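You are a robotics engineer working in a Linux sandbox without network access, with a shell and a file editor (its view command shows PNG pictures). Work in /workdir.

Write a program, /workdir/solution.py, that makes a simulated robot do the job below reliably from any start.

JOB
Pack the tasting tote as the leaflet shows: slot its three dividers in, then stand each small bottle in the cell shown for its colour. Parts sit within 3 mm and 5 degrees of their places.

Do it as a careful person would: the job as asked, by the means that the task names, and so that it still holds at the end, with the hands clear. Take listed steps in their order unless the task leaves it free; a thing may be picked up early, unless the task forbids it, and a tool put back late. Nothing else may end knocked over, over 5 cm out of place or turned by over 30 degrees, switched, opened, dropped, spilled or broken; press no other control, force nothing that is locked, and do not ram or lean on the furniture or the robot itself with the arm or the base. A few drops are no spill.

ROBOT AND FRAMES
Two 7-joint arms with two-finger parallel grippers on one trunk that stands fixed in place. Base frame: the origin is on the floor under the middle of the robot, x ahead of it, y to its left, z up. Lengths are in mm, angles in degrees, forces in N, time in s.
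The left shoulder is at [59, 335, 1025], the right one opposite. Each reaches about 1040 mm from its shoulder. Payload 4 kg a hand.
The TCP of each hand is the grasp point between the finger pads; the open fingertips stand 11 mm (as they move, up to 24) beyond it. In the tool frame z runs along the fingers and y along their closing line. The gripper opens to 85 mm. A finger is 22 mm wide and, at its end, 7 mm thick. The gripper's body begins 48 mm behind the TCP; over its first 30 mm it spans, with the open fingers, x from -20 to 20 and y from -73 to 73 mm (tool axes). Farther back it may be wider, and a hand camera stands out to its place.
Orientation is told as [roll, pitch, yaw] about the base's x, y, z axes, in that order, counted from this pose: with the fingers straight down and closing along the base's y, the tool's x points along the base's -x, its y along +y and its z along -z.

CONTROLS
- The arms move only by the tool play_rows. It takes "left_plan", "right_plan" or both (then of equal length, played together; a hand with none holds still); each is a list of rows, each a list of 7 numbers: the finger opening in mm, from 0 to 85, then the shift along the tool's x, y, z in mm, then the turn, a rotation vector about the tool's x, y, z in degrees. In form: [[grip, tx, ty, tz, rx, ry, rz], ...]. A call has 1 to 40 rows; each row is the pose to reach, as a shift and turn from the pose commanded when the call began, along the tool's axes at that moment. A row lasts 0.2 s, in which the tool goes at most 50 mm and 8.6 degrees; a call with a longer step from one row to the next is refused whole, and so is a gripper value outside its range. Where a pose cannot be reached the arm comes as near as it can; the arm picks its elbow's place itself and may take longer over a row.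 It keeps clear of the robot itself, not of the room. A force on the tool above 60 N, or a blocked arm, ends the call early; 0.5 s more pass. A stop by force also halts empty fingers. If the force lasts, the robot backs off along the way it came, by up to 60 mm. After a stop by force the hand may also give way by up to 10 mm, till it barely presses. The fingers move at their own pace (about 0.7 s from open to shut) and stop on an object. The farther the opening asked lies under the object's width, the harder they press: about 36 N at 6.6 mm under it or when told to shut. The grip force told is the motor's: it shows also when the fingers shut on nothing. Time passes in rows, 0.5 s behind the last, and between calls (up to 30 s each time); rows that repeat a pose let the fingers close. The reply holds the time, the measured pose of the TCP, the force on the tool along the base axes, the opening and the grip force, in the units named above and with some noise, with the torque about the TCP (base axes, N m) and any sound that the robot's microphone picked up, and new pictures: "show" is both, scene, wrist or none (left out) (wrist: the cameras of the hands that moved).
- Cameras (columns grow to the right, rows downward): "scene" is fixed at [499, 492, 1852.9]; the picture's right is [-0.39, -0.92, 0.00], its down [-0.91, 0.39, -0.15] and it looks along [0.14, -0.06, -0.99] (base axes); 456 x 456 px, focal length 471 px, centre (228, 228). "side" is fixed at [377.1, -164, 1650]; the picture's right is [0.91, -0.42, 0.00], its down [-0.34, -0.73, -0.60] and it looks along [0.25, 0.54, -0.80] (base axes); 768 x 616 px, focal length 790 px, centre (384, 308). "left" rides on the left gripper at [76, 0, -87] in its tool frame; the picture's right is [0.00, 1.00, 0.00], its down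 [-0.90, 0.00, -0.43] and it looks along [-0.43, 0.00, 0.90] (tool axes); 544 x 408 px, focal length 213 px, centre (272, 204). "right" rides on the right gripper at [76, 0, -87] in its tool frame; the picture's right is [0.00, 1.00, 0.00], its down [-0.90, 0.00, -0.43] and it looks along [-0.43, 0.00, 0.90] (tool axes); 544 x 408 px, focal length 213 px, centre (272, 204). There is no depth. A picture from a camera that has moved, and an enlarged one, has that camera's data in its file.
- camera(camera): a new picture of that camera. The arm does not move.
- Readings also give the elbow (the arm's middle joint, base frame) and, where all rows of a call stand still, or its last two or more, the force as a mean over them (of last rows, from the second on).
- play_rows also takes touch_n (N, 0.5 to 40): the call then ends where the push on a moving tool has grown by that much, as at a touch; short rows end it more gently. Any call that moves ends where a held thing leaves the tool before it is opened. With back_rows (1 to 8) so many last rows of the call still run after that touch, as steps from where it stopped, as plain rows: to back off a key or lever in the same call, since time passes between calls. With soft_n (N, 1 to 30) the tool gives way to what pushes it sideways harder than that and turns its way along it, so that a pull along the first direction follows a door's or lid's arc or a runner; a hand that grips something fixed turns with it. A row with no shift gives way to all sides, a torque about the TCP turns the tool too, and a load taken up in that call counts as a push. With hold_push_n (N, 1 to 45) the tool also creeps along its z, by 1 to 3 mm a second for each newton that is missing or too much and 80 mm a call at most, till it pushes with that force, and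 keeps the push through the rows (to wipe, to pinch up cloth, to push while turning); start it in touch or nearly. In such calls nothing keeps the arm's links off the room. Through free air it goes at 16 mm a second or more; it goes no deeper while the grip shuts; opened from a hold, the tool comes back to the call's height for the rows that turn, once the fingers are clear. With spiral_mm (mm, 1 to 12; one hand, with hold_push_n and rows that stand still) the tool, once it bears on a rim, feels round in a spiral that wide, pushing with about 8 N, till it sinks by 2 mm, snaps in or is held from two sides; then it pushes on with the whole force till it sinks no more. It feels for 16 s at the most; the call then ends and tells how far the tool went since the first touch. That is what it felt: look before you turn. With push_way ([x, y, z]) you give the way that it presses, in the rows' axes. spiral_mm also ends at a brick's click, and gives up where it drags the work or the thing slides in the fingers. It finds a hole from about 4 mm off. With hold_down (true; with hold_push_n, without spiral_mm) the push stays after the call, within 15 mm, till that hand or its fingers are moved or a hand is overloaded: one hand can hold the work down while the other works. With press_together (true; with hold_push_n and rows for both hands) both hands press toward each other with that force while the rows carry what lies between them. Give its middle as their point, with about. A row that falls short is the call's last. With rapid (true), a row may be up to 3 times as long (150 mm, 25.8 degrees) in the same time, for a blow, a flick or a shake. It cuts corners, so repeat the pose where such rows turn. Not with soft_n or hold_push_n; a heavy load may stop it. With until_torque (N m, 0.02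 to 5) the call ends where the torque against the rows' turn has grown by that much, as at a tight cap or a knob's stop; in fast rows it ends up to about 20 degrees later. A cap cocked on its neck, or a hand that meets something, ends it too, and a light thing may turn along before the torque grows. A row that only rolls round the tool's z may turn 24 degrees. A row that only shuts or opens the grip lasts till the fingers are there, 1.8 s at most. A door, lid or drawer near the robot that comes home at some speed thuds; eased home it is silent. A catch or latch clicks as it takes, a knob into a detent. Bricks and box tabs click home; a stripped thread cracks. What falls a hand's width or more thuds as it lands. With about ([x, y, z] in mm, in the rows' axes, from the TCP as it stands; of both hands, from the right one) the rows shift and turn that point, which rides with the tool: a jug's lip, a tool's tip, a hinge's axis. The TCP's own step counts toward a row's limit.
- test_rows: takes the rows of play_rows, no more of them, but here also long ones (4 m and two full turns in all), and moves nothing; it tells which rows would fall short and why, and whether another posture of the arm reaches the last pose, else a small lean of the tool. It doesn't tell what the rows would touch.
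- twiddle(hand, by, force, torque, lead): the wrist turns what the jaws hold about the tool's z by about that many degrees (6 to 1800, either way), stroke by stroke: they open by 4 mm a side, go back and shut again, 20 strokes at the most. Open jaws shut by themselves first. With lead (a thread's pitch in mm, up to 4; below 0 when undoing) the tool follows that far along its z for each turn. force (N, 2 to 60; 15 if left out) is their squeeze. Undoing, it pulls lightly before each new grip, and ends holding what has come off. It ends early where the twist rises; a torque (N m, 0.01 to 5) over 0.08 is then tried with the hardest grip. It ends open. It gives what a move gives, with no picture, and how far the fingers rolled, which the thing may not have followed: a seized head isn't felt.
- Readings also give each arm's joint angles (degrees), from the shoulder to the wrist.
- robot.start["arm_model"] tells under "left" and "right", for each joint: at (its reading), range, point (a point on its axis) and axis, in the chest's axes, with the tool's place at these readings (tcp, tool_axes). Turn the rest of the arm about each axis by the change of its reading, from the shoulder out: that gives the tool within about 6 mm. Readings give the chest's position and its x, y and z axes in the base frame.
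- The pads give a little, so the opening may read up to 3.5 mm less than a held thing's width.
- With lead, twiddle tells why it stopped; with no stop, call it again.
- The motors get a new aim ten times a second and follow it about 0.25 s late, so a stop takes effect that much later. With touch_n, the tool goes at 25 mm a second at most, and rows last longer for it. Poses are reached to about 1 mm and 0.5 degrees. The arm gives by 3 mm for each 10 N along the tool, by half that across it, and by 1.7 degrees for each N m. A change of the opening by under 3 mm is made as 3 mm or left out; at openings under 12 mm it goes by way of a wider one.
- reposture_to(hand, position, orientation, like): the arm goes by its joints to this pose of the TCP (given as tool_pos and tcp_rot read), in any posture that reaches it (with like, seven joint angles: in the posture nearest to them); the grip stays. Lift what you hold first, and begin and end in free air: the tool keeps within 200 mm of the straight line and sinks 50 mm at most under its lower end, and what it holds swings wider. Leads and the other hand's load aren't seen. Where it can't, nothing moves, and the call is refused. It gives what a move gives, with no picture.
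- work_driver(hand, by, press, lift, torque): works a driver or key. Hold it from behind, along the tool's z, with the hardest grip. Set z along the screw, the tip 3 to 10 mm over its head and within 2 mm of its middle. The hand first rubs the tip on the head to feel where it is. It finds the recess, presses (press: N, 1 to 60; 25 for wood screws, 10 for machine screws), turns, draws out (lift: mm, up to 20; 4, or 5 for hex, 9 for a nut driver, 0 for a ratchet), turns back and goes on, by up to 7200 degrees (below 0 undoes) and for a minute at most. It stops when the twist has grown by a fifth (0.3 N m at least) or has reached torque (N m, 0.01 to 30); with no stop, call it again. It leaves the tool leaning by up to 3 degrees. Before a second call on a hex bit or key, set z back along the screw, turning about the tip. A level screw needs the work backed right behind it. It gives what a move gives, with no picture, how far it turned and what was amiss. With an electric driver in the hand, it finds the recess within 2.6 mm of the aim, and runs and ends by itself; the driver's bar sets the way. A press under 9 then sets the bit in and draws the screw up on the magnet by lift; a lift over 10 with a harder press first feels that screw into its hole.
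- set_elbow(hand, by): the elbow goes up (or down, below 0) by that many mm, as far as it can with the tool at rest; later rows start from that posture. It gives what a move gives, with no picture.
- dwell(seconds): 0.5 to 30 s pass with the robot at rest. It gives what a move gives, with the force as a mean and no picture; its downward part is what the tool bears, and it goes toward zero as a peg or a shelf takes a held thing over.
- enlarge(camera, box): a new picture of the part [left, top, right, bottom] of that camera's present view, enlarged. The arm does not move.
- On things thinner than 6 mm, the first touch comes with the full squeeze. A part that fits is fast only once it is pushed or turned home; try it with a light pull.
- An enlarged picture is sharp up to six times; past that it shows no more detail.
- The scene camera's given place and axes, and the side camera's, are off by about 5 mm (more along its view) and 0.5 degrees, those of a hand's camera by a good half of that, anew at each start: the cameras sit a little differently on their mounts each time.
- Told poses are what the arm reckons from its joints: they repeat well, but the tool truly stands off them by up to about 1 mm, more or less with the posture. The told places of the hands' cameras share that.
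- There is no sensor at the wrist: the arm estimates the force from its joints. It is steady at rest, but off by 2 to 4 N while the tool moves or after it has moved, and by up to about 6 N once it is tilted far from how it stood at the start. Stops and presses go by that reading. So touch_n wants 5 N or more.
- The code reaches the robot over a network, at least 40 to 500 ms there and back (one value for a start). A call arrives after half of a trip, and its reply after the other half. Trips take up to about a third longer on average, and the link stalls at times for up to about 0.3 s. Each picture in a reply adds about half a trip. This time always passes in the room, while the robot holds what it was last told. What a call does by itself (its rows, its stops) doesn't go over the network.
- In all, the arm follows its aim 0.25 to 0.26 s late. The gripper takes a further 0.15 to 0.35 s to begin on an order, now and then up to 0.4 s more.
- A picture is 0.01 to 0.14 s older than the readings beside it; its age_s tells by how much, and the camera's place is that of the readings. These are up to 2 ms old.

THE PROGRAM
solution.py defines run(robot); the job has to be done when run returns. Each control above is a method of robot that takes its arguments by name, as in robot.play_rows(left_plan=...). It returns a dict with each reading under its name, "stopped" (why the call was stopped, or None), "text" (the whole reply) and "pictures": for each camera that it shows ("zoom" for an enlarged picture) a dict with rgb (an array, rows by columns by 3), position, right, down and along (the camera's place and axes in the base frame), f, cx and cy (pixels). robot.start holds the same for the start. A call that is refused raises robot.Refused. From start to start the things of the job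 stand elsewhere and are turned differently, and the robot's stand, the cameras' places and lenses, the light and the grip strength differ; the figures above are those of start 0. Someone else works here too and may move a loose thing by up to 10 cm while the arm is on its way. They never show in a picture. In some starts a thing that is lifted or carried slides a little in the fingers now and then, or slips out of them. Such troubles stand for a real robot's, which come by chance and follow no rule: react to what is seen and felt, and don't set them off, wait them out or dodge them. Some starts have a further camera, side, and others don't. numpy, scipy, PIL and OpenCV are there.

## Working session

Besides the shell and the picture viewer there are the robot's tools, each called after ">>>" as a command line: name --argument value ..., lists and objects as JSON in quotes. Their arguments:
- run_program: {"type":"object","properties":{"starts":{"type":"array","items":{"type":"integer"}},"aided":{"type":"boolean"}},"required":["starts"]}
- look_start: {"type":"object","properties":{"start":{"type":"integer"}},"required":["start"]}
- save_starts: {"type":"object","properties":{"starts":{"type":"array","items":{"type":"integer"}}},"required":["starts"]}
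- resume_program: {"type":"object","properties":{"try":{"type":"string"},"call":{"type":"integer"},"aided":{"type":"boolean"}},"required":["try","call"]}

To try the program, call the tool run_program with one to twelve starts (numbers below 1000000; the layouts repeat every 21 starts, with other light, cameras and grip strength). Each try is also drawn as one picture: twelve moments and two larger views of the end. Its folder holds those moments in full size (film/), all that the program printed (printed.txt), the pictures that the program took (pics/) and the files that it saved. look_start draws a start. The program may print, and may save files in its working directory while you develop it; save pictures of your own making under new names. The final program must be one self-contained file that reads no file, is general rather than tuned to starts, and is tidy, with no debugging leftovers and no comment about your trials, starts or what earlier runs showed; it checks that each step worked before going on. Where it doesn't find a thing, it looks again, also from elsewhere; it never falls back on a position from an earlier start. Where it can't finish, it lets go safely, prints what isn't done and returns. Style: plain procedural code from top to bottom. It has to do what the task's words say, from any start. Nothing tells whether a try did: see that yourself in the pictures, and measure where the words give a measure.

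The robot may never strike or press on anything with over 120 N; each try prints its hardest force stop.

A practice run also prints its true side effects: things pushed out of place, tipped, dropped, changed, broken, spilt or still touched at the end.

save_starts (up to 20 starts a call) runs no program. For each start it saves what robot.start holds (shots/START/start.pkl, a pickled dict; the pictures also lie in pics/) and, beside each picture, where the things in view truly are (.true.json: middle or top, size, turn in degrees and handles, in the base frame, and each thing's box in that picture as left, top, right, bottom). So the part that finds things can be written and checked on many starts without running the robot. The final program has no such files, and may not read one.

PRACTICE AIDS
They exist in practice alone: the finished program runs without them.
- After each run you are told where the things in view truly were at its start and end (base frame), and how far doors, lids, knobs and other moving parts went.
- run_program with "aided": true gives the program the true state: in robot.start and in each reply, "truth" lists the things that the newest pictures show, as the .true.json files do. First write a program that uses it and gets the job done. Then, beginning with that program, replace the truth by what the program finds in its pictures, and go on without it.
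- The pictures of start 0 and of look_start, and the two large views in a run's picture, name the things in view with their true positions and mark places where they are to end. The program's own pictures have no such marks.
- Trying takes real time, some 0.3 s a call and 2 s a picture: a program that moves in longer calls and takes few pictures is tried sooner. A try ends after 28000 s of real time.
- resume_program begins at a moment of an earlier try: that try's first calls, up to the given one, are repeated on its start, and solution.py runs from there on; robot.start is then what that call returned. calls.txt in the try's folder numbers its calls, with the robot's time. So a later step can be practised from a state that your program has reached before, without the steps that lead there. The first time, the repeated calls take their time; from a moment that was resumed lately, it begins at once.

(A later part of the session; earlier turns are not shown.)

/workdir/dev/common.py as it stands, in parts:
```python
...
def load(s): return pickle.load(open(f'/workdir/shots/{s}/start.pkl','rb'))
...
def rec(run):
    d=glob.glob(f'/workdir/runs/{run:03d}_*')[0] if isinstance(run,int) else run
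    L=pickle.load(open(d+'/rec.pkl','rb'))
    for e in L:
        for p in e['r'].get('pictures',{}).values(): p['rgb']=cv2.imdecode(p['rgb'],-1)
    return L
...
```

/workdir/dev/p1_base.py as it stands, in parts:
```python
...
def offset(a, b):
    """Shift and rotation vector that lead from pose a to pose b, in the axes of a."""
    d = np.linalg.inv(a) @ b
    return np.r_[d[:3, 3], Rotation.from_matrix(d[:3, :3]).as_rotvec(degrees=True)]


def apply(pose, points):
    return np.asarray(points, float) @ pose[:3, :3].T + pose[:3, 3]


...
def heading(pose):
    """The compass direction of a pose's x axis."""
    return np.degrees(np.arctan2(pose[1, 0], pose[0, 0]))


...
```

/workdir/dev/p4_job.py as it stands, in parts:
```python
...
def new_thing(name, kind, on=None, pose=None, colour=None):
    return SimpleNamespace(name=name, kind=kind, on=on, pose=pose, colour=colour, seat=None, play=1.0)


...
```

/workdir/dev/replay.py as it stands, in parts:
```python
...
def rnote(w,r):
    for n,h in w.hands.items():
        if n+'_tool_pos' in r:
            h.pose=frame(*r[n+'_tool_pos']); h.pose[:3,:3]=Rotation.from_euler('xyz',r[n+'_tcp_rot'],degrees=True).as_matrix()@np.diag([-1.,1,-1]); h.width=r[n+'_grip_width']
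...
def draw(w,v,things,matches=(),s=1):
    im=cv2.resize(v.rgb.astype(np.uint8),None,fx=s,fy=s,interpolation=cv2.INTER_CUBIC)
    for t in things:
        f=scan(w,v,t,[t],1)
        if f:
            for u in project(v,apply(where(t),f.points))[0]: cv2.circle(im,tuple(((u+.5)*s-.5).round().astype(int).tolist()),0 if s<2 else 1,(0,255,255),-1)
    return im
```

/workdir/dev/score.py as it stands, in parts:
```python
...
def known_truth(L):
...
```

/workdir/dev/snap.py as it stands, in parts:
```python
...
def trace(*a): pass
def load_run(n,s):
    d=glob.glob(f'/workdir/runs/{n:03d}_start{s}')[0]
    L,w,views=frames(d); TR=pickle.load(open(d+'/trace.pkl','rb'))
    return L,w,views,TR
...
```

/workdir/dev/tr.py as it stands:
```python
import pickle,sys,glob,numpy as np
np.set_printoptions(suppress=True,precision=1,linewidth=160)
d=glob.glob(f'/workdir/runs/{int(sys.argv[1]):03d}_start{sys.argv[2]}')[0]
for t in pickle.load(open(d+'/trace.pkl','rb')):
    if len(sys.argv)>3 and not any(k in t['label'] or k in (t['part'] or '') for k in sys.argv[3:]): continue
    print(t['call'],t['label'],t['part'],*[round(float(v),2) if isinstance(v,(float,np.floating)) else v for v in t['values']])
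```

>>> run_program --starts '[82,83,84,85,86,87,88,89,90,91,92,93]' --aided true

```text
start 82: the program ran to its end; ended at 210 s after 120 calls; force stops 0; side effects: none; picture: runs/028_start82/film.png
truly, at the start (base frame, mm): tasting tote middle [706.0, 411.0, 784.0], turned 93.0 degrees; short divider middle [602.0, 625.0, 798.0], turned 19.0 degrees; short divider middle [617.0, 583.0, 798.0], turned 19.0 degrees; long divider middle [588.0, 668.0, 809.0], turned 19.0 degrees; small elderberry bottle middle [600.0, 109.0, 832.0], turned -146.0 degrees; small gooseberry bottle middle [694.0, 193.0, 832.0], turned -124.0 degrees; small raspberry bottle middle [624.0, 19.0, 832.0], turned -141.0 degrees; small dandelion bottle middle [586.0, 267.0, 832.0], turned -173.0 degrees; small blueberry bottle middle [718.0, -38.0, 832.0], turned 38.0 degrees; small rosehip bottle middle [581.0, 384.0, 832.0], turned 100.0 degrees; divider stand middle [603.0, 624.0, 754.0], turned -71.0 degrees
truly, at the end (base frame, mm): tasting tote middle [709.0, 407.0, 784.0], turned 92.0 degrees; short divider middle [711.0, 379.0, 798.0], turned 2.0 degrees; short divider middle [708.0, 436.0, 798.0], turned 2.0 degrees; long divider middle [710.0, 411.0, 868.0], turned 92.0 degrees; small elderberry bottle middle [600.0, 109.0, 832.0], turned -146.0 degrees; small gooseberry bottle middle [694.0, 193.0, 832.0], turned -124.0 degrees; small raspberry bottle middle [624.0, 19.0, 832.0], turned -141.0 degrees; small dandelion bottle middle [586.0, 267.0, 832.0], turned -173.0 degrees; small blueberry bottle middle [718.0, -38.0, 832.0], turned 38.0 degrees; small rosehip bottle middle [581.0, 384.0, 832.0], turned 100.0 degrees; divider stand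 middle [600.0, 631.0, 754.0], turned -73.0 degrees; leaflet middle [1003.0, 282.0, 873.0], turned -86.0 degrees
Stopped, because the long divider does not go in. Not packed: long divider, red bottle, green bottle, purple bottle, orange bottle, blue bottle, yellow bottle.

start 83: the program ran to its end; ended at 467 s after 224 calls; force stops 0; side effects: none; picture: runs/028_start83/film.png
truly, at the start (base frame, mm): tasting tote middle [691.0, 372.0, 784.0], turned -133.0 degrees; short divider middle [724.0, 606.0, 798.0], turned -12.0 degrees; short divider middle [715.0, 561.0, 798.0], turned -12.0 degrees; long divider middle [733.0, 650.0, 809.0], turned -12.0 degrees; small elderberry bottle middle [681.0, -69.0, 832.0], turned -154.0 degrees; small gooseberry bottle middle [609.0, 80.0, 832.0], turned -87.0 degrees; small raspberry bottle middle [716.0, 165.0, 832.0], turned 6.0 degrees; small dandelion bottle middle [532.0, 200.0, 832.0], turned 150.0 degrees; small blueberry bottle middle [562.0, -21.0, 832.0], turned -72.0 degrees; small rosehip bottle middle [847.0, 104.0, 832.0], turned 179.0 degrees; divider stand middle [724.0, 604.0, 754.0], turned -102.0 degrees
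truly, at the end (base frame, mm): tasting tote middle [691.0, 372.0, 784.0], turned -133.0 degrees; short divider middle [672.0, 350.0, 798.0], turned -43.0 degrees; short divider middle [711.0, 392.0, 798.0], turned -43.0 degrees; long divider middle [691.0, 371.0, 809.0], turned 47.0 degrees; small elderberry bottle middle [751.0, 392.0, 840.0], turned -122.0 degrees; small gooseberry bottle middle [711.0, 350.0, 840.0], turned -55.0 degrees; small raspberry bottle middle [673.0, 308.0, 840.0], turned 23.0 degrees; small dandelion bottle middle [709.0, 431.0, 840.0], turned -163.0 degrees; small blueberry bottle middle [669.0, 388.0, 840.0], turned -40.0 degrees; small rosehip bottle middle [631.0, 348.0, 840.0], turned 166.0 degrees; divider stand middle [725.0, 609.0, 754.0], turned -103.0 degrees; leaflet middle [970.0, 425.0, 873.0], turned -86.0 degrees
The tote is packed.

start 84: the program ran to its end; ended at 402 s after 251 calls; force stops 0; side effects: none; picture: runs/028_start84/film.png
truly, at the start (base frame, mm): tasting tote middle [737.0, 382.0, 784.0], turned -89.0 degrees; short divider middle [626.0, 641.0, 798.0], turned -33.0 degrees; short divider middle [602.0, 603.0, 798.0], turned -33.0 degrees; long divider middle [650.0, 679.0, 809.0], turned -33.0 degrees; small elderberry bottle middle [591.0, 373.0, 832.0], turned 7.0 degrees; small gooseberry bottle middle [679.0, 97.0, 832.0], turned -126.0 degrees; small raspberry bottle middle [747.0, 218.0, 832.0], turned -26.0 degrees; small dandelion bottle middle [593.0, 68.0, 832.0], turned 148.0 degrees; small blueberry bottle middle [548.0, 292.0, 832.0], turned 154.0 degrees; small rosehip bottle middle [564.0, 157.0, 832.0], turned 18.0 degrees; divider stand middle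 [625.0, 640.0, 754.0], turned -123.0 degrees
truly, at the end (base frame, mm): tasting tote middle [737.0, 382.0, 784.0], turned -89.0 degrees; short divider middle [739.0, 354.0, 798.0], turned 1.0 degrees; short divider middle [737.0, 411.0, 798.0], turned 2.0 degrees; long divider middle [738.0, 382.0, 809.0], turned 91.0 degrees; small elderberry bottle middle [764.0, 439.0, 840.0], turned 23.0 degrees; small gooseberry bottle middle [766.0, 383.0, 840.0], turned -109.0 degrees; small raspberry bottle middle [768.0, 326.0, 840.0], turned -9.0 degrees; small dandelion bottle middle [709.0, 439.0, 840.0], turned -165.0 degrees; small blueberry bottle middle [710.0, 382.0, 840.0], turned -175.0 degrees; small rosehip bottle middle [710.0, 325.0, 840.0], turned 20.0 degrees; leaflet middle [1041.0, 356.0, 873.0], turned -94.0 degrees; divider stand middle [627.0, 643.0, 754.0], turned -122.0 degrees
The tote is packed.

start 85: the program ran to its end; ended at 357 s after 218 calls; force stops 0; side effects: none; picture: runs/028_start85/film.png
truly, at the start (base frame, mm): tasting tote middle [777.0, 434.0, 784.0], turned 166.0 degrees; short divider middle [602.0, 683.0, 798.0], turned 30.0 degrees; short divider middle [624.0, 644.0, 798.0], turned 30.0 degrees; long divider middle [579.0, 722.0, 809.0], turned 30.0 degrees; small elderberry bottle middle [600.0, 537.0, 832.0], turned 77.0 degrees; small gooseberry bottle middle [719.0, 259.0, 832.0], turned 69.0 degrees; small raspberry bottle middle [610.0, 81.0, 832.0], turned 25.0 degrees; small dandelion bottle middle [507.0, 56.0, 832.0], turned -176.0 degrees; small blueberry bottle middle [549.0, 215.0, 832.0], turned 111.0 degrees; small rosehip bottle middle [612.0, 443.0, 832.0], turned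 -165.0 degrees
truly, at the end (base frame, mm): tasting tote middle [777.0, 434.0, 784.0], turned 166.0 degrees; short divider middle [750.0, 441.0, 798.0], turned 76.0 degrees; short divider middle [805.0, 427.0, 798.0], turned 76.0 degrees; long divider middle [778.0, 433.0, 809.0], turned -14.0 degrees; small elderberry bottle middle [826.0, 392.0, 840.0], turned 66.0 degrees; small gooseberry bottle middle [770.0, 406.0, 840.0], turned 70.0 degrees; small raspberry bottle middle [714.0, 421.0, 840.0], turned 52.0 degrees; small dandelion bottle middle [839.0, 448.0, 840.0], turned -130.0 degrees; small blueberry bottle middle [783.0, 462.0, 840.0], turned 87.0 degrees; small rosehip bottle middle [730.0, 475.0, 840.0], turned 166.0 degrees; divider stand middle [600.0, 687.0, 754.0], turned -60.0 degrees; leaflet middle [1044.0, 387.0, 873.0], turned -96.0 degrees
The tote is packed.

start 86: the program ran to its end; ended at 148 s after 75 calls; force stops 0; side effects: none; picture: runs/028_start86/film.png
truly, at the start (base frame, mm): tasting tote middle [713.0, 376.0, 784.0], turned 132.0 degrees; short divider middle [621.0, 608.0, 798.0], turned 8.0 degrees; short divider middle [627.0, 564.0, 798.0], turned 8.0 degrees; long divider middle [615.0, 653.0, 809.0], turned 8.0 degrees; small elderberry bottle middle [611.0, 183.0, 832.0], turned 94.0 degrees; small gooseberry bottle middle [769.0, 177.0, 832.0], turned -131.0 degrees; small raspberry bottle middle [641.0, 45.0, 832.0], turned 55.0 degrees; small dandelion bottle middle [797.0, -12.0, 832.0], turned 47.0 degrees; small blueberry bottle middle [526.0, 410.0, 832.0], turned 109.0 degrees; small rosehip bottle middle [522.0, -76.0, 832.0], turned -62.0 degrees; divider stand middle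 [622.0, 607.0, 754.0], turned -82.0 degrees
truly, at the end (base frame, mm): tasting tote middle [713.0, 376.0, 784.0], turned 132.0 degrees; short divider middle [694.0, 396.0, 798.0], turned 42.0 degrees; short divider middle [731.0, 354.0, 798.0], turned 42.0 degrees; long divider middle [612.0, 655.0, 809.0], turned 7.0 degrees; small elderberry bottle middle [611.0, 183.0, 832.0], turned 94.0 degrees; small gooseberry bottle middle [769.0, 177.0, 832.0], turned -131.0 degrees; small raspberry bottle middle [641.0, 45.0, 832.0], turned 55.0 degrees; small dandelion bottle middle [797.0, -12.0, 832.0], turned 47.0 degrees; small blueberry bottle middle [526.0, 410.0, 832.0], turned 109.0 degrees; small rosehip bottle middle [522.0, -76.0, 832.0], turned -62.0 degrees; divider stand middle [621.0, 611.0, 754.0], turned -83.0 degrees
Stopped, because the arm was stopped on its way: stopped in row 3 (left hand): the held thing left the tool; the commanded pose is now the measured one. Not packed: long divider, purple bottle, green bottle, red bottle, yellow bottle, blue bottle, orange bottle.

start 87: the program ran to its end; ended at 380 s after 219 calls; force stops 0; side effects: none; picture: runs/028_start87/film.png
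truly, at the start (base frame, mm): tasting tote middle [750.0, 389.0, 784.0], turned 121.0 degrees; short divider middle [668.0, 629.0, 798.0], turned 18.0 degrees; short divider middle [682.0, 586.0, 798.0], turned 18.0 degrees; long divider middle [653.0, 672.0, 809.0], turned 18.0 degrees; small elderberry bottle middle [582.0, -93.0, 832.0], turned 77.0 degrees; small gooseberry bottle middle [748.0, 127.0, 832.0], turned 122.0 degrees; small raspberry bottle middle [571.0, 67.0, 832.0], turned 10.0 degrees; small dandelion bottle middle [570.0, 295.0, 832.0], turned 94.0 degrees; small blueberry bottle middle [539.0, 487.0, 832.0], turned 101.0 degrees; small rosehip bottle middle [732.0, -72.0, 832.0], turned -163.0 degrees; divider stand middle [668.0, 628.0, 754.0], turned -72.0 degrees
truly, at the end (base frame, mm): tasting tote middle [750.0, 389.0, 784.0], turned 121.0 degrees; short divider middle [734.0, 413.0, 798.0], turned 31.0 degrees; short divider middle [764.0, 364.0, 798.0], turned 31.0 degrees; long divider middle [749.0, 389.0, 809.0], turned -59.0 degrees; small elderberry bottle middle [755.0, 325.0, 840.0], turned 123.0 degrees; small gooseberry bottle middle [726.0, 373.0, 840.0], turned 138.0 degrees; small raspberry bottle middle [696.0, 424.0, 840.0], turned 41.0 degrees; small dandelion bottle middle [803.0, 354.0, 840.0], turned 94.0 degrees; small blueberry bottle middle [773.0, 404.0, 840.0], turned 72.0 degrees; small rosehip bottle middle [745.0, 453.0, 840.0], turned -116.0 degrees; divider stand middle [667.0, 632.0, 754.0], turned -71.0 degrees; leaflet middle [1018.0, 445.0, 873.0], turned -86.0 degrees
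The tote is packed.

start 88: the program ran to its end; ended at 426 s after 239 calls; force stops 0; side effects: none; picture: runs/028_start88/film.png
truly, at the start (base frame, mm): tasting tote middle [697.0, 366.0, 784.0], turned -93.0 degrees; short divider middle [674.0, 633.0, 798.0], turned 22.0 degrees; short divider middle [691.0, 591.0, 798.0], turned 22.0 degrees; long divider middle [657.0, 675.0, 809.0], turned 22.0 degrees; small elderberry bottle middle [564.0, 382.0, 832.0], turned -145.0 degrees; small gooseberry bottle middle [774.0, 167.0, 832.0], turned -39.0 degrees; small raspberry bottle middle [539.0, 64.0, 832.0], turned -125.0 degrees; small dandelion bottle middle [551.0, 155.0, 832.0], turned -53.0 degrees; small blueberry bottle middle [730.0, 55.0, 832.0], turned -26.0 degrees; small rosehip bottle middle [642.0, 105.0, 832.0], turned -57.0 degrees; divider stand middle [674.0, 631.0, 754.0], turned -68.0 degrees
truly, at the end (base frame, mm): tasting tote middle [697.0, 365.0, 784.0], turned -93.0 degrees; short divider middle [696.0, 337.0, 798.0], turned -3.0 degrees; short divider middle [700.0, 394.0, 798.0], turned -3.0 degrees; long divider middle [698.0, 365.0, 809.0], turned 87.0 degrees; small elderberry bottle middle [729.0, 420.0, 840.0], turned -119.0 degrees; small gooseberry bottle middle [726.0, 363.0, 840.0], turned -12.0 degrees; small raspberry bottle middle [722.0, 308.0, 840.0], turned -113.0 degrees; small dandelion bottle middle [672.0, 424.0, 840.0], turned -38.0 degrees; small blueberry bottle middle [667.0, 366.0, 840.0], turned 16.0 degrees; small rosehip bottle middle [665.0, 309.0, 840.0], turned -48.0 degrees; leaflet middle [983.0, 246.0, 873.0], turned -99.0 degrees; divider stand middle [672.0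, 637.0, 754.0], turned -68.0 degrees
The tote is packed.

start 89: the program ran to its end; ended at 369 s after 218 calls; force stops 0; side effects: none; picture: runs/028_start89/film.png
truly, at the start (base frame, mm): tasting tote middle [711.0, 295.0, 784.0], turned 115.0 degrees; short divider middle [649.0, 528.0, 798.0], turned 3.0 degrees; short divider middle [651.0, 484.0, 798.0], turned 3.0 degrees; long divider middle [647.0, 574.0, 809.0], turned 3.0 degrees; small elderberry bottle middle [655.0, 51.0, 832.0], turned 14.0 degrees; small gooseberry bottle middle [759.0, -44.0, 832.0], turned -58.0 degrees; small raspberry bottle middle [807.0, 97.0, 832.0], turned -115.0 degrees; small dandelion bottle middle [652.0, -95.0, 832.0], turned 158.0 degrees; small blueberry bottle middle [577.0, 87.0, 832.0], turned 178.0 degrees; small rosehip bottle middle [548.0, 262.0, 832.0], turned 6.0 degrees
truly, at the end (base frame, mm): tasting tote middle [711.0, 296.0, 784.0], turned 115.0 degrees; short divider middle [699.0, 322.0, 798.0], turned 25.0 degrees; short divider middle [723.0, 270.0, 798.0], turned 25.0 degrees; long divider middle [711.0, 296.0, 809.0], turned -65.0 degrees; small elderberry bottle middle [708.0, 231.0, 840.0], turned 39.0 degrees; small gooseberry bottle middle [684.0, 284.0, 840.0], turned -32.0 degrees; small raspberry bottle middle [661.0, 335.0, 840.0], turned -106.0 degrees; small dandelion bottle middle [760.0, 256.0, 840.0], turned -162.0 degrees; small blueberry bottle middle [736.0, 307.0, 840.0], turned -142.0 degrees; small rosehip bottle middle [712.0, 360.0, 840.0], turned 45.0 degrees; leaflet middle [973.0, 385.0, 873.0], turned -101.0 degrees; divider stand middle [649.0, 532.0, 754.0], turned -87.0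 degrees
The tote is packed.

start 90: the program ran to its end; ended at 507 s after 272 calls; force stops 0; side effects: none; picture: runs/028_start90/film.png
truly, at the start (base frame, mm): tasting tote middle [708.0, 373.0, 784.0], turned -103.0 degrees; short divider middle [671.0, 634.0, 798.0], turned 0.0 degrees; short divider middle [671.0, 589.0, 798.0], turned 0.0 degrees; long divider middle [670.0, 679.0, 809.0], turned 0.0 degrees; small elderberry bottle middle [555.0, 410.0, 832.0], turned -78.0 degrees; small gooseberry bottle middle [735.0, 168.0, 832.0], turned 111.0 degrees; small raspberry bottle middle [530.0, -2.0, 832.0], turned -98.0 degrees; small dandelion bottle middle [702.0, -62.0, 832.0], turned 159.0 degrees; small blueberry bottle middle [630.0, 154.0, 832.0], turned 133.0 degrees; small rosehip bottle middle [790.0, 32.0, 832.0], turned 0.0 degrees; divider stand middle [671.0, 632.0, 754.0], turned -90.0 degrees
truly, at the end (base frame, mm): tasting tote middle [708.0, 373.0, 784.0], turned -103.0 degrees; short divider middle [702.0, 345.0, 798.0], turned -13.0 degrees; short divider middle [715.0, 400.0, 798.0], turned -13.0 degrees; long divider middle [709.0, 373.0, 809.0], turned 77.0 degrees; small elderberry bottle middle [749.0, 421.0, 840.0], turned -106.0 degrees; small gooseberry bottle middle [736.0, 366.0, 840.0], turned 128.0 degrees; small raspberry bottle middle [723.0, 311.0, 840.0], turned -67.0 degrees; small dandelion bottle middle [694.0, 434.0, 840.0], turned -169.0 degrees; small blueberry bottle middle [681.0, 379.0, 840.0], turned 146.0 degrees; small rosehip bottle middle [668.0, 323.0, 840.0], turned 17.0 degrees; leaflet middle [984.0, 307.0, 873.0], turned -91.0 degrees; divider stand middle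 [671.0, 635.0, 754.0], turned -90.0 degrees
The tote is packed.

start 91: the program ran to its end; ended at 409 s after 219 calls; force stops 0; side effects: none; picture: runs/028_start91/film.png
truly, at the start (base frame, mm): tasting tote middle [646.0, 403.0, 784.0], turned -140.0 degrees; short divider middle [684.0, 632.0, 798.0], turned -11.0 degrees; short divider middle [675.0, 588.0, 798.0], turned -11.0 degrees; long divider middle [693.0, 677.0, 809.0], turned -11.0 degrees; small elderberry bottle middle [751.0, 234.0, 832.0], turned 49.0 degrees; small gooseberry bottle middle [695.0, 136.0, 832.0], turned 61.0 degrees; small raspberry bottle middle [603.0, 60.0, 832.0], turned 136.0 degrees; small dandelion bottle middle [628.0, -106.0, 832.0], turned 5.0 degrees; small blueberry bottle middle [556.0, 203.0, 832.0], turned 131.0 degrees; small rosehip bottle middle [775.0, 66.0, 832.0], turned -1.0 degrees
truly, at the end (base frame, mm): tasting tote middle [646.0, 403.0, 784.0], turned -140.0 degrees; short divider middle [625.0, 385.0, 798.0], turned -50.0 degrees; short divider middle [669.0, 421.0, 798.0], turned -50.0 degrees; long divider middle [647.0, 403.0, 809.0], turned 40.0 degrees; small elderberry bottle middle [710.0, 418.0, 840.0], turned 77.0 degrees; small gooseberry bottle middle [664.0, 379.0, 840.0], turned 85.0 degrees; small raspberry bottle middle [622.0, 345.0, 840.0], turned 161.0 degrees; small dandelion bottle middle [673.0, 463.0, 840.0], turned 60.0 degrees; small blueberry bottle middle [628.0, 426.0, 840.0], turned 126.0 degrees; small rosehip bottle middle [583.0, 387.0, 840.0], turned 9.0 degrees; divider stand middle [685.0, 636.0, 754.0], turned -101.0 degrees
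The tote is packed.

start 92: the program ran to its end; ended at 368 s after 218 calls; force stops 0; side effects: none; picture: runs/028_start92/film.png
truly, at the start (base frame, mm): tasting tote middle [716.0, 271.0, 784.0], turned -177.0 degrees; short divider middle [619.0, 507.0, 798.0], turned -27.0 degrees; short divider middle [598.0, 467.0, 798.0], turned -27.0 degrees; long divider middle [639.0, 547.0, 809.0], turned -27.0 degrees; small elderberry bottle middle [757.0, 144.0, 832.0], turned -161.0 degrees; small gooseberry bottle middle [623.0, -37.0, 832.0], turned -1.0 degrees; small raspberry bottle middle [623.0, 120.0, 832.0], turned -145.0 degrees; small dandelion bottle middle [535.0, -7.0, 832.0], turned 151.0 degrees; small blueberry bottle middle [562.0, 300.0, 832.0], turned -165.0 degrees; small rosehip bottle middle [707.0, 25.0, 832.0], turned 35.0 degrees; divider stand middle [618.0, 505.0, 754.0], turned -117.0 degrees
truly, at the end (base frame, mm): tasting tote middle [716.0, 273.0, 784.0], turned -177.0 degrees; short divider middle [688.0, 271.0, 798.0], turned -87.0 degrees; short divider middle [745.0, 274.0, 798.0], turned -87.0 degrees; long divider middle [717.0, 272.0, 809.0], turned 3.0 degrees; small elderberry bottle middle [775.0, 246.0, 840.0], turned -158.0 degrees; small gooseberry bottle middle [717.0, 244.0, 840.0], turned 16.0 degrees; small raspberry bottle middle [660.0, 239.0, 840.0], turned -142.0 degrees; small dandelion bottle middle [772.0, 303.0, 840.0], turned 168.0 degrees; small blueberry bottle middle [714.0, 300.0, 840.0], turned 168.0 degrees; small rosehip bottle middle [658.0, 297.0, 840.0], turned 53.0 degrees; divider stand middle [619.0, 508.0, 754.0], turned -118.0 degrees; leaflet middle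 [1011.0, 404.0, 873.0], turned -101.0 degrees
The tote is packed.

start 93: the program ran to its end; ended at 363 s after 218 calls; force stops 0; side effects: none; picture: runs/028_start93/film.png
truly, at the start (base frame, mm): tasting tote middle [715.0, 484.0, 784.0], turned 66.0 degrees; short divider middle [611.0, 710.0, 798.0], turned 23.0 degrees; short divider middle [629.0, 669.0, 798.0], turned 23.0 degrees; long divider middle [593.0, 752.0, 809.0], turned 23.0 degrees; small elderberry bottle middle [753.0, 257.0, 832.0], turned -16.0 degrees; small gooseberry bottle middle [642.0, 121.0, 832.0], turned -42.0 degrees; small raspberry bottle middle [552.0, 402.0, 832.0], turned -162.0 degrees; small dandelion bottle middle [589.0, -17.0, 832.0], turned 13.0 degrees; small blueberry bottle middle [520.0, 501.0, 832.0], turned 127.0 degrees; small rosehip bottle middle [599.0, 220.0, 832.0], turned -130.0 degrees; divider stand middle [612.0, 709.0, 754.0], turned -67.0 degrees
truly, at the end (base frame, mm): tasting tote middle [715.0, 484.0, 784.0], turned 66.0 degrees; short divider middle [703.0, 458.0, 798.0], turned -24.0 degrees; short divider middle [726.0, 511.0, 798.0], turned -24.0 degrees; long divider middle [715.0, 485.0, 809.0], turned 66.0 degrees; small elderberry bottle middle [664.0, 442.0, 840.0], turned -10.0 degrees; small gooseberry bottle middle [689.0, 495.0, 840.0], turned -6.0 degrees; small raspberry bottle middle [711.0, 547.0, 840.0], turned -172.0 degrees; small dandelion bottle middle [717.0, 420.0, 840.0], turned 34.0 degrees; small blueberry bottle middle [741.0, 473.0, 840.0], turned 73.0 degrees; small rosehip bottle middle [765.0, 523.0, 840.0], turned -139.0 degrees; leaflet middle [989.0, 369.0, 873.0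], turned -104.0 degrees; divider stand middle [610.0, 712.0, 754.0], turned -66.0 degrees
The tote is packed.
```

```bash
cd /workdir/dev; python score.py 28; python tr.py 28 82 long; python tr.py 28 86 long
```

```text
82 worst 1.6 BAD 7 ('small raspberry bottle', [-441.8, 69.5, -8.3], 0) stan 0.52 tote 0.83 held 0.72 seat 0.83 slid []
     80 inserted long divider 75.56 stopped in row 10 
     86 inserted long divider 76.61 stopped in row 9 (
     92 inserted long divider 76.3 stopped in row 10 
     98 inserted long divider 78.06 stopped in row 10 
     104 inserted long divider 76.11 stopped in row 10 
     110 inserted long divider 75.12 stopped in row 9 (
     116 inserted long divider 76.18 stopped in row 9 (
83 worst 2.6 BAD 1 ('small blueberry bottle', [3.3, 1.0, -0.3], 0) stan 0.61 tote 0.84 held 0.66 seat 0.79 slid [4, -3, 3, 2, 4, -3, -2]
     80 inserted long divider 76.45 stopped in row 9 (
84 worst 1.2 ok stan 0.60 tote 0.83 held 0.73 seat 0.83 slid []
     174 seated yellow bottle 0.9 [ 0.9  2.7 -0.3 -0.   0.  -0. ]
     181 located yellow bottle 1.65 tote [710.4 437.6 748. ] 1.0 [1.7 1.4 1.4 1.4 1.4]
     185 seated yellow bottle 0.88 [ 1.   2.8  0.1 -0.   0.  -0. ]
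85 worst 1.6 ok stan 0.72 tote 0.96 held 0.62 seat 0.78 slid []
86 worst 1.0 BAD 7 ('small raspberry bottle', [-254.8, 246.0, -8.3], 0) stan 0.61 tote 0.87 held 0.73 seat 0.78 slid [11, 6]
     74 STOP stopped in row 3 (left hand): the held thing left the tool; the comman ['must_move', 'rise'] [617.8, 655.9, 949.8]
87 worst 1.4 ok stan 0.63 tote 0.98 held 0.71 seat 0.81 slid [3]
88 worst 2.1 ok stan 0.55 tote 0.85 held 0.66 seat 0.85 slid [29, 6]
     217 located orange bottle 1.84 None [644.  109.2 740. ] 1.0 [1.8 1.6 1.5 1.6]
89 worst 1.4 ok stan 0.62 tote 0.90 held 0.63 seat 0.75 slid []
90 worst 1.1 ok stan 0.53 tote 0.95 held 0.75 seat 0.83 slid [3, 20, 7, 3, 3, 4, -3, 4, -3]
     85 located long divider 1.6 None [671.  682.  746.9] 1.0 [1.6 1.6 1.  1.2 1.1 1.6 1.  1.2 1.  1.6 1.  1.2 1.2]
     107 seated long divider 0.98 [ -1.    0.2 -12.4  -0.1  -0.   -0. ]
     136 located purple bottle 1.62 tote [749.7 422.  747.9] 1.0 [1.6 1.5 1.4 1.4 1.3]
91 worst 2.4 ok stan 0.62 tote 0.87 held 0.71 seat 0.83 slid [4, 3]
     124 inserted green bottle 3.52 stopped in row 28 
92 worst 2.2 ok stan 0.64 tote 0.85 held 0.68 seat 0.80 slid []
93 worst 2.2 ok stan 0.58 tote 0.91 held 0.68 seat 0.85 slid []
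67 standing long divider 0.66
69 standing long divider 0.91
75 held long divider 0.77 [ 0.3  1.7 -0.7 -0.   0.2 -0.4]
78 tote long divider 0.97
78 held long divider 0.83 [ 0.9  0.1 -1.6 -0.  -0.3  0. ]
79 entry long divider [-0.8  0.2  0.5  0.1  0.   0.1] [-0.8 -0.1 -0.5  0.1 -0.  -0.1]
80 inserted long divider 75.56 stopped in row 10 (left hand): the force on the tool changed by as much as was asked; the commanded pose now lies on the row's line, as far along as the tool got
84 tote long divider 0.97
84 held long divider 0.81 [ 0.7 -0.2  0.8  0.   3.   0.2]
85 entry long divider [-0.5  0.4 -0.2  0.1  0.3  0.1] [ 0.2 -0.2  0.1  0.1 -0.3 -0.1]
86 inserted long divider 76.61 stopped in row 9 (left hand): the force on the tool changed by as much as was asked; the commanded pose now lies on the row's line, as far along as the tool got
90 tote long divider 0.97
90 held long divider 0.81 [-0.4  0.   0.  -0.  -0.2 -0. ]
91 entry long divider [-0.7 -0.3  0.3  0.1  0.   0.1] [-0.6  1.5 -0.4  0.1 -0.  -0.1]
92 inserted long divider 76.3 stopped in row 10 (left hand): the force on the tool changed by as much as was asked; the commanded pose now lies on the row's line, as far along as the tool got
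96 tote long divider 0.96
96 held long divider 0.83 [ 0.7  0.  -0.1 -0.   0.8 -0. ]
97 entry long divider [-0.7  0.4 -0.1  0.1  0.3  0.3] [-0.1 -1.2 -0.   0.1 -0.3 -0.2]
98 inserted long divider 78.06 stopped in row 10 (left hand): the force on the tool changed by as much as was asked; the commanded pose now lies on the row's line, as far along as the tool got
102 tote long divider 0.96
102 held long divider 0.83 [-0.   0.1  0.  -0.   0.4 -0.1]
103 entry long divider [-0.9 -0.   0.6  0.1  0.   0.2] [ 0.7  0.3 -0.7  0.1 -0.  -0.2]
104 inserted long divider 76.11 stopped in row 10 (left hand): the force on the tool changed by as much as was asked; the commanded pose now lies on the row's line, as far along as the tool got
108 tote long divider 0.96
108 held long divider 0.81 [ 0.6 -0.   0.2  0.   0.9  0.1]
109 entry long divider [ 0.5 -0.1  0.2 -0.2  0.1  0.2] [-0.6 -0.3 -0.1 -0.2 -0.2 -0.2]
110 inserted long divider 75.12 stopped in row 9 (left hand): the force on the tool changed by as much as was asked; the commanded pose now lies on the row's line, as far along as the tool got
114 tote long divider 0.96
114 held long divider 0.81 [ 0.7  0.   0.4 -0.   1.8 -0.1]
115 entry long divider [-0.3  0.1 -1.  -0.   0.   0.3] [-0.4 -0.   0.9  0.  -0.  -0.2]
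116 inserted long divider 76.18 stopped in row 9 (left hand): the force on the tool changed by as much as was asked; the commanded pose now lies on the row's line, as far along as the tool got
67 standing long divider 0.61
69 standing long divider 0.71
```

```bash
cd /workdir/dev; cat replay.py snap.py; cat > /tmp/a.py <<'E'
from replay import *
from score import known_truth
import sys
np.set_printoptions(suppress=True,precision=1,linewidth=160)
n,s=int(sys.argv[1]),sys.argv[2]
d=glob.glob(f'/workdir/runs/{n:03d}_start{s}')[0]
L=pickle.load(open(d+'/rec.pkl','rb')); TR=pickle.load(open(d+'/trace.pkl','rb')); K=known_truth(L)
for t in TR:
    if t['label'] in('held','tote','entry','inserted') and sys.argv[3] in t['part']:
        T=K[t['call']]; th=t['world']['things']
        tt=[x for x in T if 'tote' in x['name']][0]
        print(t['call'],t['label'],'tote bel',th[('tote',0)][0][:3,3],round(heading(th[('tote',0)][0]),1),'true',tt['centre'],tt['yaw'],end=' | ')
        for (nm,k),(p,on,seat) in th.items():
            if nm==t['part'] and on=='grip':
                h={'long divider':61,'short divider':50}.get(nm,92.3)
                print('bel',apply(p,(0,0,h)),round(heading(p),1),round(np.degrees(np.arccos(p[2,2])),1),end=' ')
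        print([ (x['centre'],x['yaw'],x['tilt']) for x in T if x['name']==t['part']])
E
PYTHONPATH=. python /tmp/a.py 28 82 long
```

```text
from common import *
import time,sys
exec(open('p1_base.py').read()+open('p3_cam.py').read())
NAMES={'raspberry':'red','rosehip':'orange','dandelion':'yellow','gooseberry':'green','blueberry':'blue','elderberry':'purple'}
def tpose(t): return frame(t['centre'][0],t['centre'][1],t['centre'][2]-t['size'][2]/2,t['yaw'])
def rnote(w,r):
    for n,h in w.hands.items():
        if n+'_tool_pos' in r:
            h.pose=frame(*r[n+'_tool_pos']); h.pose[:3,:3]=Rotation.from_euler('xyz',r[n+'_tcp_rot'],degrees=True).as_matrix()@np.diag([-1.,1,-1]); h.width=r[n+'_grip_width']
def new_world():
    w=SimpleNamespace(hands={n:SimpleNamespace(name=n,on=None,mount=np.eye(4)) for n in('left','right')})
    w.tote=SimpleNamespace(kind='tote',pose=None,on=None); w.stand=SimpleNamespace(kind='stand',pose=None,on=None); w.parts=[]
    w.left,w.right=w.hands["left"],w.hands["right"]; w.grip=SimpleNamespace(name="grip",kind=None,on=w.left,pose=None)
    return w
NOM=nudge([76,0,-87,0,0,0]); NOM[:3,:3]=Rotation.from_matrix(np.array([[0,1,0],[-.9035,0,-.4287],[-.4287,0,.9035]]).T).as_matrix()
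np.set_printoptions(suppress=True,linewidth=170)
def frames(d):
    L=rec(d); w=new_world(); out=[]; known={}
    for i,e in enumerate(L):
        rnote(w,e['r'])
        if i==0:
            for n,h in w.hands.items(): h.camera=NOM if os.environ.get('NOM') else np.linalg.inv(h.pose)@camera_pose(e['r']['pictures'][n])
        T=e['r'].get('truth',[])
        for n in {t['name'] for t in T}:
            ts=[t for t in T if t['name']==n]
            if n=='short divider' and len(ts)==1 and len(known.get(n,[]))==2:
                ts=ts+[max(known[n],key=lambda k:np.linalg.norm(np.array(k['centre'])-ts[0]['centre']))]
            known[n]=ts
        if e['name'] in('camera','enlarge') and e['kw']['camera'] in w.hands:
            v=make_view(w,w.hands[e["kw"]["camera"]],list(e['r']['pictures'].values())[0]); v.i=i; v.T=[t for ts in known.values() for t in ts]; v.tag=e['tag']; v.full=e['name']=='camera'; v.tool=w.hands['left'].pose; v.width=w.hands['left'].width
            out.append(v)
    return L,w,out
def tget(v,key): return [t for t in v.T if key in t['name']]
def draw(w,v,things,matches=(),s=1):
    im=cv2.resize(v.rgb.astype(np.uint8),None,fx=s,fy=s,interpolation=cv2.INTER_CUBIC)
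    for t in things:
        f=scan(w,v,t,[t],1)
        if f:
            for u in project(v,apply(where(t),f.points))[0]: cv2.circle(im,tuple(((u+.5)*s-.5).round().astype(int).tolist()),0 if s<2 else 1,(0,255,255),-1)
    return im
from replay import *
from score import known_truth
exec(open('p2_move.py').read()+open('p4_job.py').read())
def trace(*a): pass
def load_run(n,s):
    d=glob.glob(f'/workdir/runs/{n:03d}_start{s}')[0]
    L,w,views=frames(d); TR=pickle.load(open(d+'/trace.pkl','rb'))
    return L,w,views,TR
def set_world(w,snap):
    w.parts=[]
    for (name,k),(pose,on,seat) in snap['things'].items():
        if name=='tote': w.tote=new_thing(name,'tote',pose=pose); continue
        if name=='divider stand': w.stand=new_thing(name,'stand',pose=pose); continue
        kind='bottle' if 'bottle' in name else name.split()[0]
        t=new_thing(name,kind,colour=name.split()[0] if kind=='bottle' else None); t.seat=seat
        t.on={'tote':w.tote,'divider stand':w.stand}.get(on); t.pose=pose if t.on is None else np.linalg.inv(t.on.pose)@pose
        w.parts.append(t)
    w.left.mount,w.right.mount=snap['mounts']; w.left.gain,w.right.gain=snap['gains']
def part(w,name): return [p for p in w.parts if name in p.name][0]
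INV={v:k for k,v in NAMES.items()}
def dots(im,v,pts,col,s=1):
    for u in project(v,pts)[0]: cv2.circle(im,tuple(((u+.5)*s-.5).round().astype(int).tolist()),1,col,-1)Traceback (most recent call last):
  File "/tmp/a.py", line 1, in <module>
    from replay import *
  File "/workdir/dev/replay.py", line 1, in <module>
    from common import *
  File "/workdir/dev/common.py", line 1, in <module>
    import pickle, json, numpy as np, cv2, glob, os
ModuleNotFoundError: No module named 'cv2'
```

```bash
cd /workdir/dev; cp /tmp/a.py held.py; python held.py 28 82 long
```

```text
75 held tote bel [706.4 411.6 740. ] 92.4 true [706.0, 411.0, 784.0] 93.0 | bel [589.3 677.5 838.6] 16.5 0.3 [([587.0, 675.0, 839.0], 17.0, 0)]
78 tote tote bel [706.1 411.5 740. ] 92.4 true [706.0, 411.0, 784.0] 93.0 | bel [706.1 412.  933.2] 47.3 0.2 [([706.0, 408.0, 934.0], 48.0, 0)]
78 held tote bel [705.5 411.5 740. ] 92.4 true [706.0, 411.0, 784.0] 93.0 | bel [706.7 412.9 931.7] 47.3 0.1 [([706.0, 408.0, 934.0], 48.0, 0)]
79 entry tote bel [705.5 411.5 740. ] 92.4 true [706.0, 411.0, 784.0] 93.0 | bel [705.6 410.8 916.5] 92.3 0.1 [([708.0, 407.0, 919.0], 93.0, 0)]
80 inserted tote bel [705.5 411.5 740. ] 92.4 true [706.0, 411.0, 784.0] 93.0 | bel [705.  411.7 884.5] 92.4 0.5 [([707.0, 406.0, 888.0], 93.0, 3)]
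84 tote tote bel [705.9 411.6 740. ] 92.5 true [707.0, 411.0, 784.0] 93.0 | bel [705.2 411.1 933.5] 47.7 0.3 [([703.0, 405.0, 936.0], 48.0, 3)]
84 held tote bel [705.9 411.6 740. ] 92.5 true [707.0, 411.0, 784.0] 93.0 | bel [703.8 409.3 934.4] 47.9 2.8 [([703.0, 405.0, 936.0], 48.0, 3)]
85 entry tote bel [705.9 411.6 740. ] 92.5 true [707.0, 411.0, 784.0] 93.0 | bel [706.2 411.4 917.1] 92.3 0.3 [([708.0, 408.0, 919.0], 93.0, 1)]
86 inserted tote bel [705.9 411.6 740. ] 92.5 true [707.0, 410.0, 784.0] 93.0 | bel [705.9 412.1 885.6] 92.4 0.2 [([708.0, 409.0, 887.0], 93.0, 0)]
90 tote tote bel [706.4 411.  740. ] 92.4 true [707.0, 410.0, 784.0] 93.0 | bel [706.  411.2 934. ] 47.7 0.3 [([705.0, 407.0, 936.0], 48.0, 1)]
90 held tote bel [706.4 411.  740. ] 92.4 true [707.0, 410.0, 784.0] 93.0 | bel [705.9 411.  934. ] 47.6 0.4 [([705.0, 407.0, 936.0], 48.0, 1)]
91 entry tote bel [706.4 411.  740. ] 92.4 true [707.0, 410.0, 784.0] 93.0 | bel [705.1 410.3 916.6] 92.3 0.1 [([707.0, 407.0, 919.0], 93.0, 0)]
92 inserted tote bel [706.4 411.  740. ] 92.4 true [707.0, 410.0, 784.0] 93.0 | bel [705.4 411.  885.3] 92.3 0.6 [([708.0, 407.0, 887.0], 93.0, 1)]
96 tote tote bel [706.4 410.9 740. ] 92.4 true [707.0, 410.0, 784.0] 93.0 | bel [706.3 410.1 934.3] 47.6 0.2 [([705.0, 406.0, 936.0], 48.0, 0)]
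96 held tote bel [706.5 410.8 740. ] 92.4 true [707.0, 410.0, 784.0] 93.0 | bel [706.2 410.1 934.2] 47.6 0.5 [([705.0, 406.0, 936.0], 48.0, 0)]
97 entry tote bel [706.5 410.8 740. ] 92.4 true [707.0, 410.0, 784.0] 93.0 | bel [707.8 410.5 917. ] 92.2 0.3 [([710.0, 407.0, 919.0], 92.0, 0)]
98 inserted tote bel [706.5 410.8 740. ] 92.4 true [707.0, 410.0, 784.0] 93.0 | bel [708.  412.9 887.1] 92.2 0.5 [([710.0, 409.0, 889.0], 92.0, 0)]
102 tote tote bel [706.5 408.9 740. ] 92.3 true [707.0, 408.0, 784.0] 93.0 | bel [706.5 409.8 934.3] 48.0 0.2 [([705.0, 406.0, 936.0], 48.0, 1)]
102 held tote bel [706.5 408.9 740. ] 92.3 true [707.0, 408.0, 784.0] 93.0 | bel [706.2 409.6 934.4] 47.8 0.6 [([705.0, 406.0, 936.0], 48.0, 1)]
103 entry tote bel [706.5 408.9 740. ] 92.3 true [707.0, 408.0, 784.0] 93.0 | bel [706.3 409.7 916.3] 92.2 0.1 [([709.0, 406.0, 918.0], 93.0, 0)]
104 inserted tote bel [706.5 408.9 740. ] 92.3 true [708.0, 407.0, 784.0] 93.0 | bel [706.  409.1 885.1] 92.3 0.4 [([708.0, 405.0, 887.0], 93.0, 1)]
108 tote tote bel [707.1 408.  740. ] 92.3 true [708.0, 407.0, 784.0] 93.0 | bel [707.  409.1 933.7] 47.7 0.4 [([706.0, 405.0, 936.0], 48.0, 0)]
108 held tote bel [707.3 408.  740. ] 92.3 true [708.0, 407.0, 784.0] 93.0 | bel [706.9 408.9 933.9] 47.8 0.6 [([706.0, 405.0, 936.0], 48.0, 0)]
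109 entry tote bel [707.3 408.  740. ] 92.3 true [708.0, 407.0, 784.0] 93.0 | bel [707.4 407.2 916.9] 92.1 0.2 [([710.0, 403.0, 919.0], 92.0, 0)]
110 inserted tote bel [707.3 408.  740. ] 92.3 true [708.0, 407.0, 784.0] 93.0 | bel [706.7 407.  884.1] 92.1 0.4 [([709.0, 402.0, 887.0], 92.0, 2)]
114 tote tote bel [707.8 408.1 740. ] 92.1 true [708.0, 407.0, 784.0] 93.0 | bel [707.6 407.6 934.5] 47.7 0.1 [([706.0, 402.0, 937.0], 48.0, 2)]
114 held tote bel [707.8 408.1 740. ] 92.1 true [708.0, 407.0, 784.0] 93.0 | bel [706.9 406.9 934.9] 47.7 1.9 [([706.0, 402.0, 937.0], 48.0, 2)]
115 entry tote bel [707.8 408.1 740. ] 92.1 true [708.0, 407.0, 784.0] 93.0 | bel [707.9 407.7 917.9] 91.9 0.1 [([710.0, 404.0, 920.0], 92.0, 0)]
116 inserted tote bel [707.8 408.1 740. ] 92.1 true [709.0, 407.0, 784.0] 92.0 | bel [707.7 408.9 885.2] 92.0 0.2 [([710.0, 404.0, 888.0], 92.0, 1)]
```

```bash
cd /workdir/dev; cat > ov.py <<'E'
"""ov.py run start call [partname]: overlay of belief on the last two views before the call"""
from snap import *
n,s,call=map(int,sys.argv[1:4])
L,w,views,TR=load_run(n,s)
t=[t for t in TR if t['call']<=call][-1]
snapw=t['world']
rnote(w,L[call]['r'])
w.parts=[]
for (name,k),(pose,on,seat) in snapw['things'].items():
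    if name=='tote': w.tote=new_thing(name,'tote',pose=pose); continue
    if name=='divider stand': w.stand=new_thing(name,'stand',pose=pose); continue
    kind='bottle' if 'bottle' in name else name.split()[0]
    w.parts.append(new_thing(name,kind,pose=pose))
w.left.mount,w.right.mount=snapw['mounts']
print(offset(np.eye(4),w.left.mount).round(2),offset(np.eye(4),w.right.mount).round(2))
vs=[v for v in views if v.i<=call][-2:]
ims=[draw(w,v,[w.tote]+[p for p in w.parts if p.pose is not None],s=2) for v in vs]
cv2.imwrite('/tmp/ov.png',np.vstack(ims)[...,::-1])
E
python ov.py 28 82 78
```

```text
[ 1.1  -0.85 -0.02 -0.04  0.09  0.15] [-2.08 -0.51  0.88 -0.18 -0.03  0.25]
```

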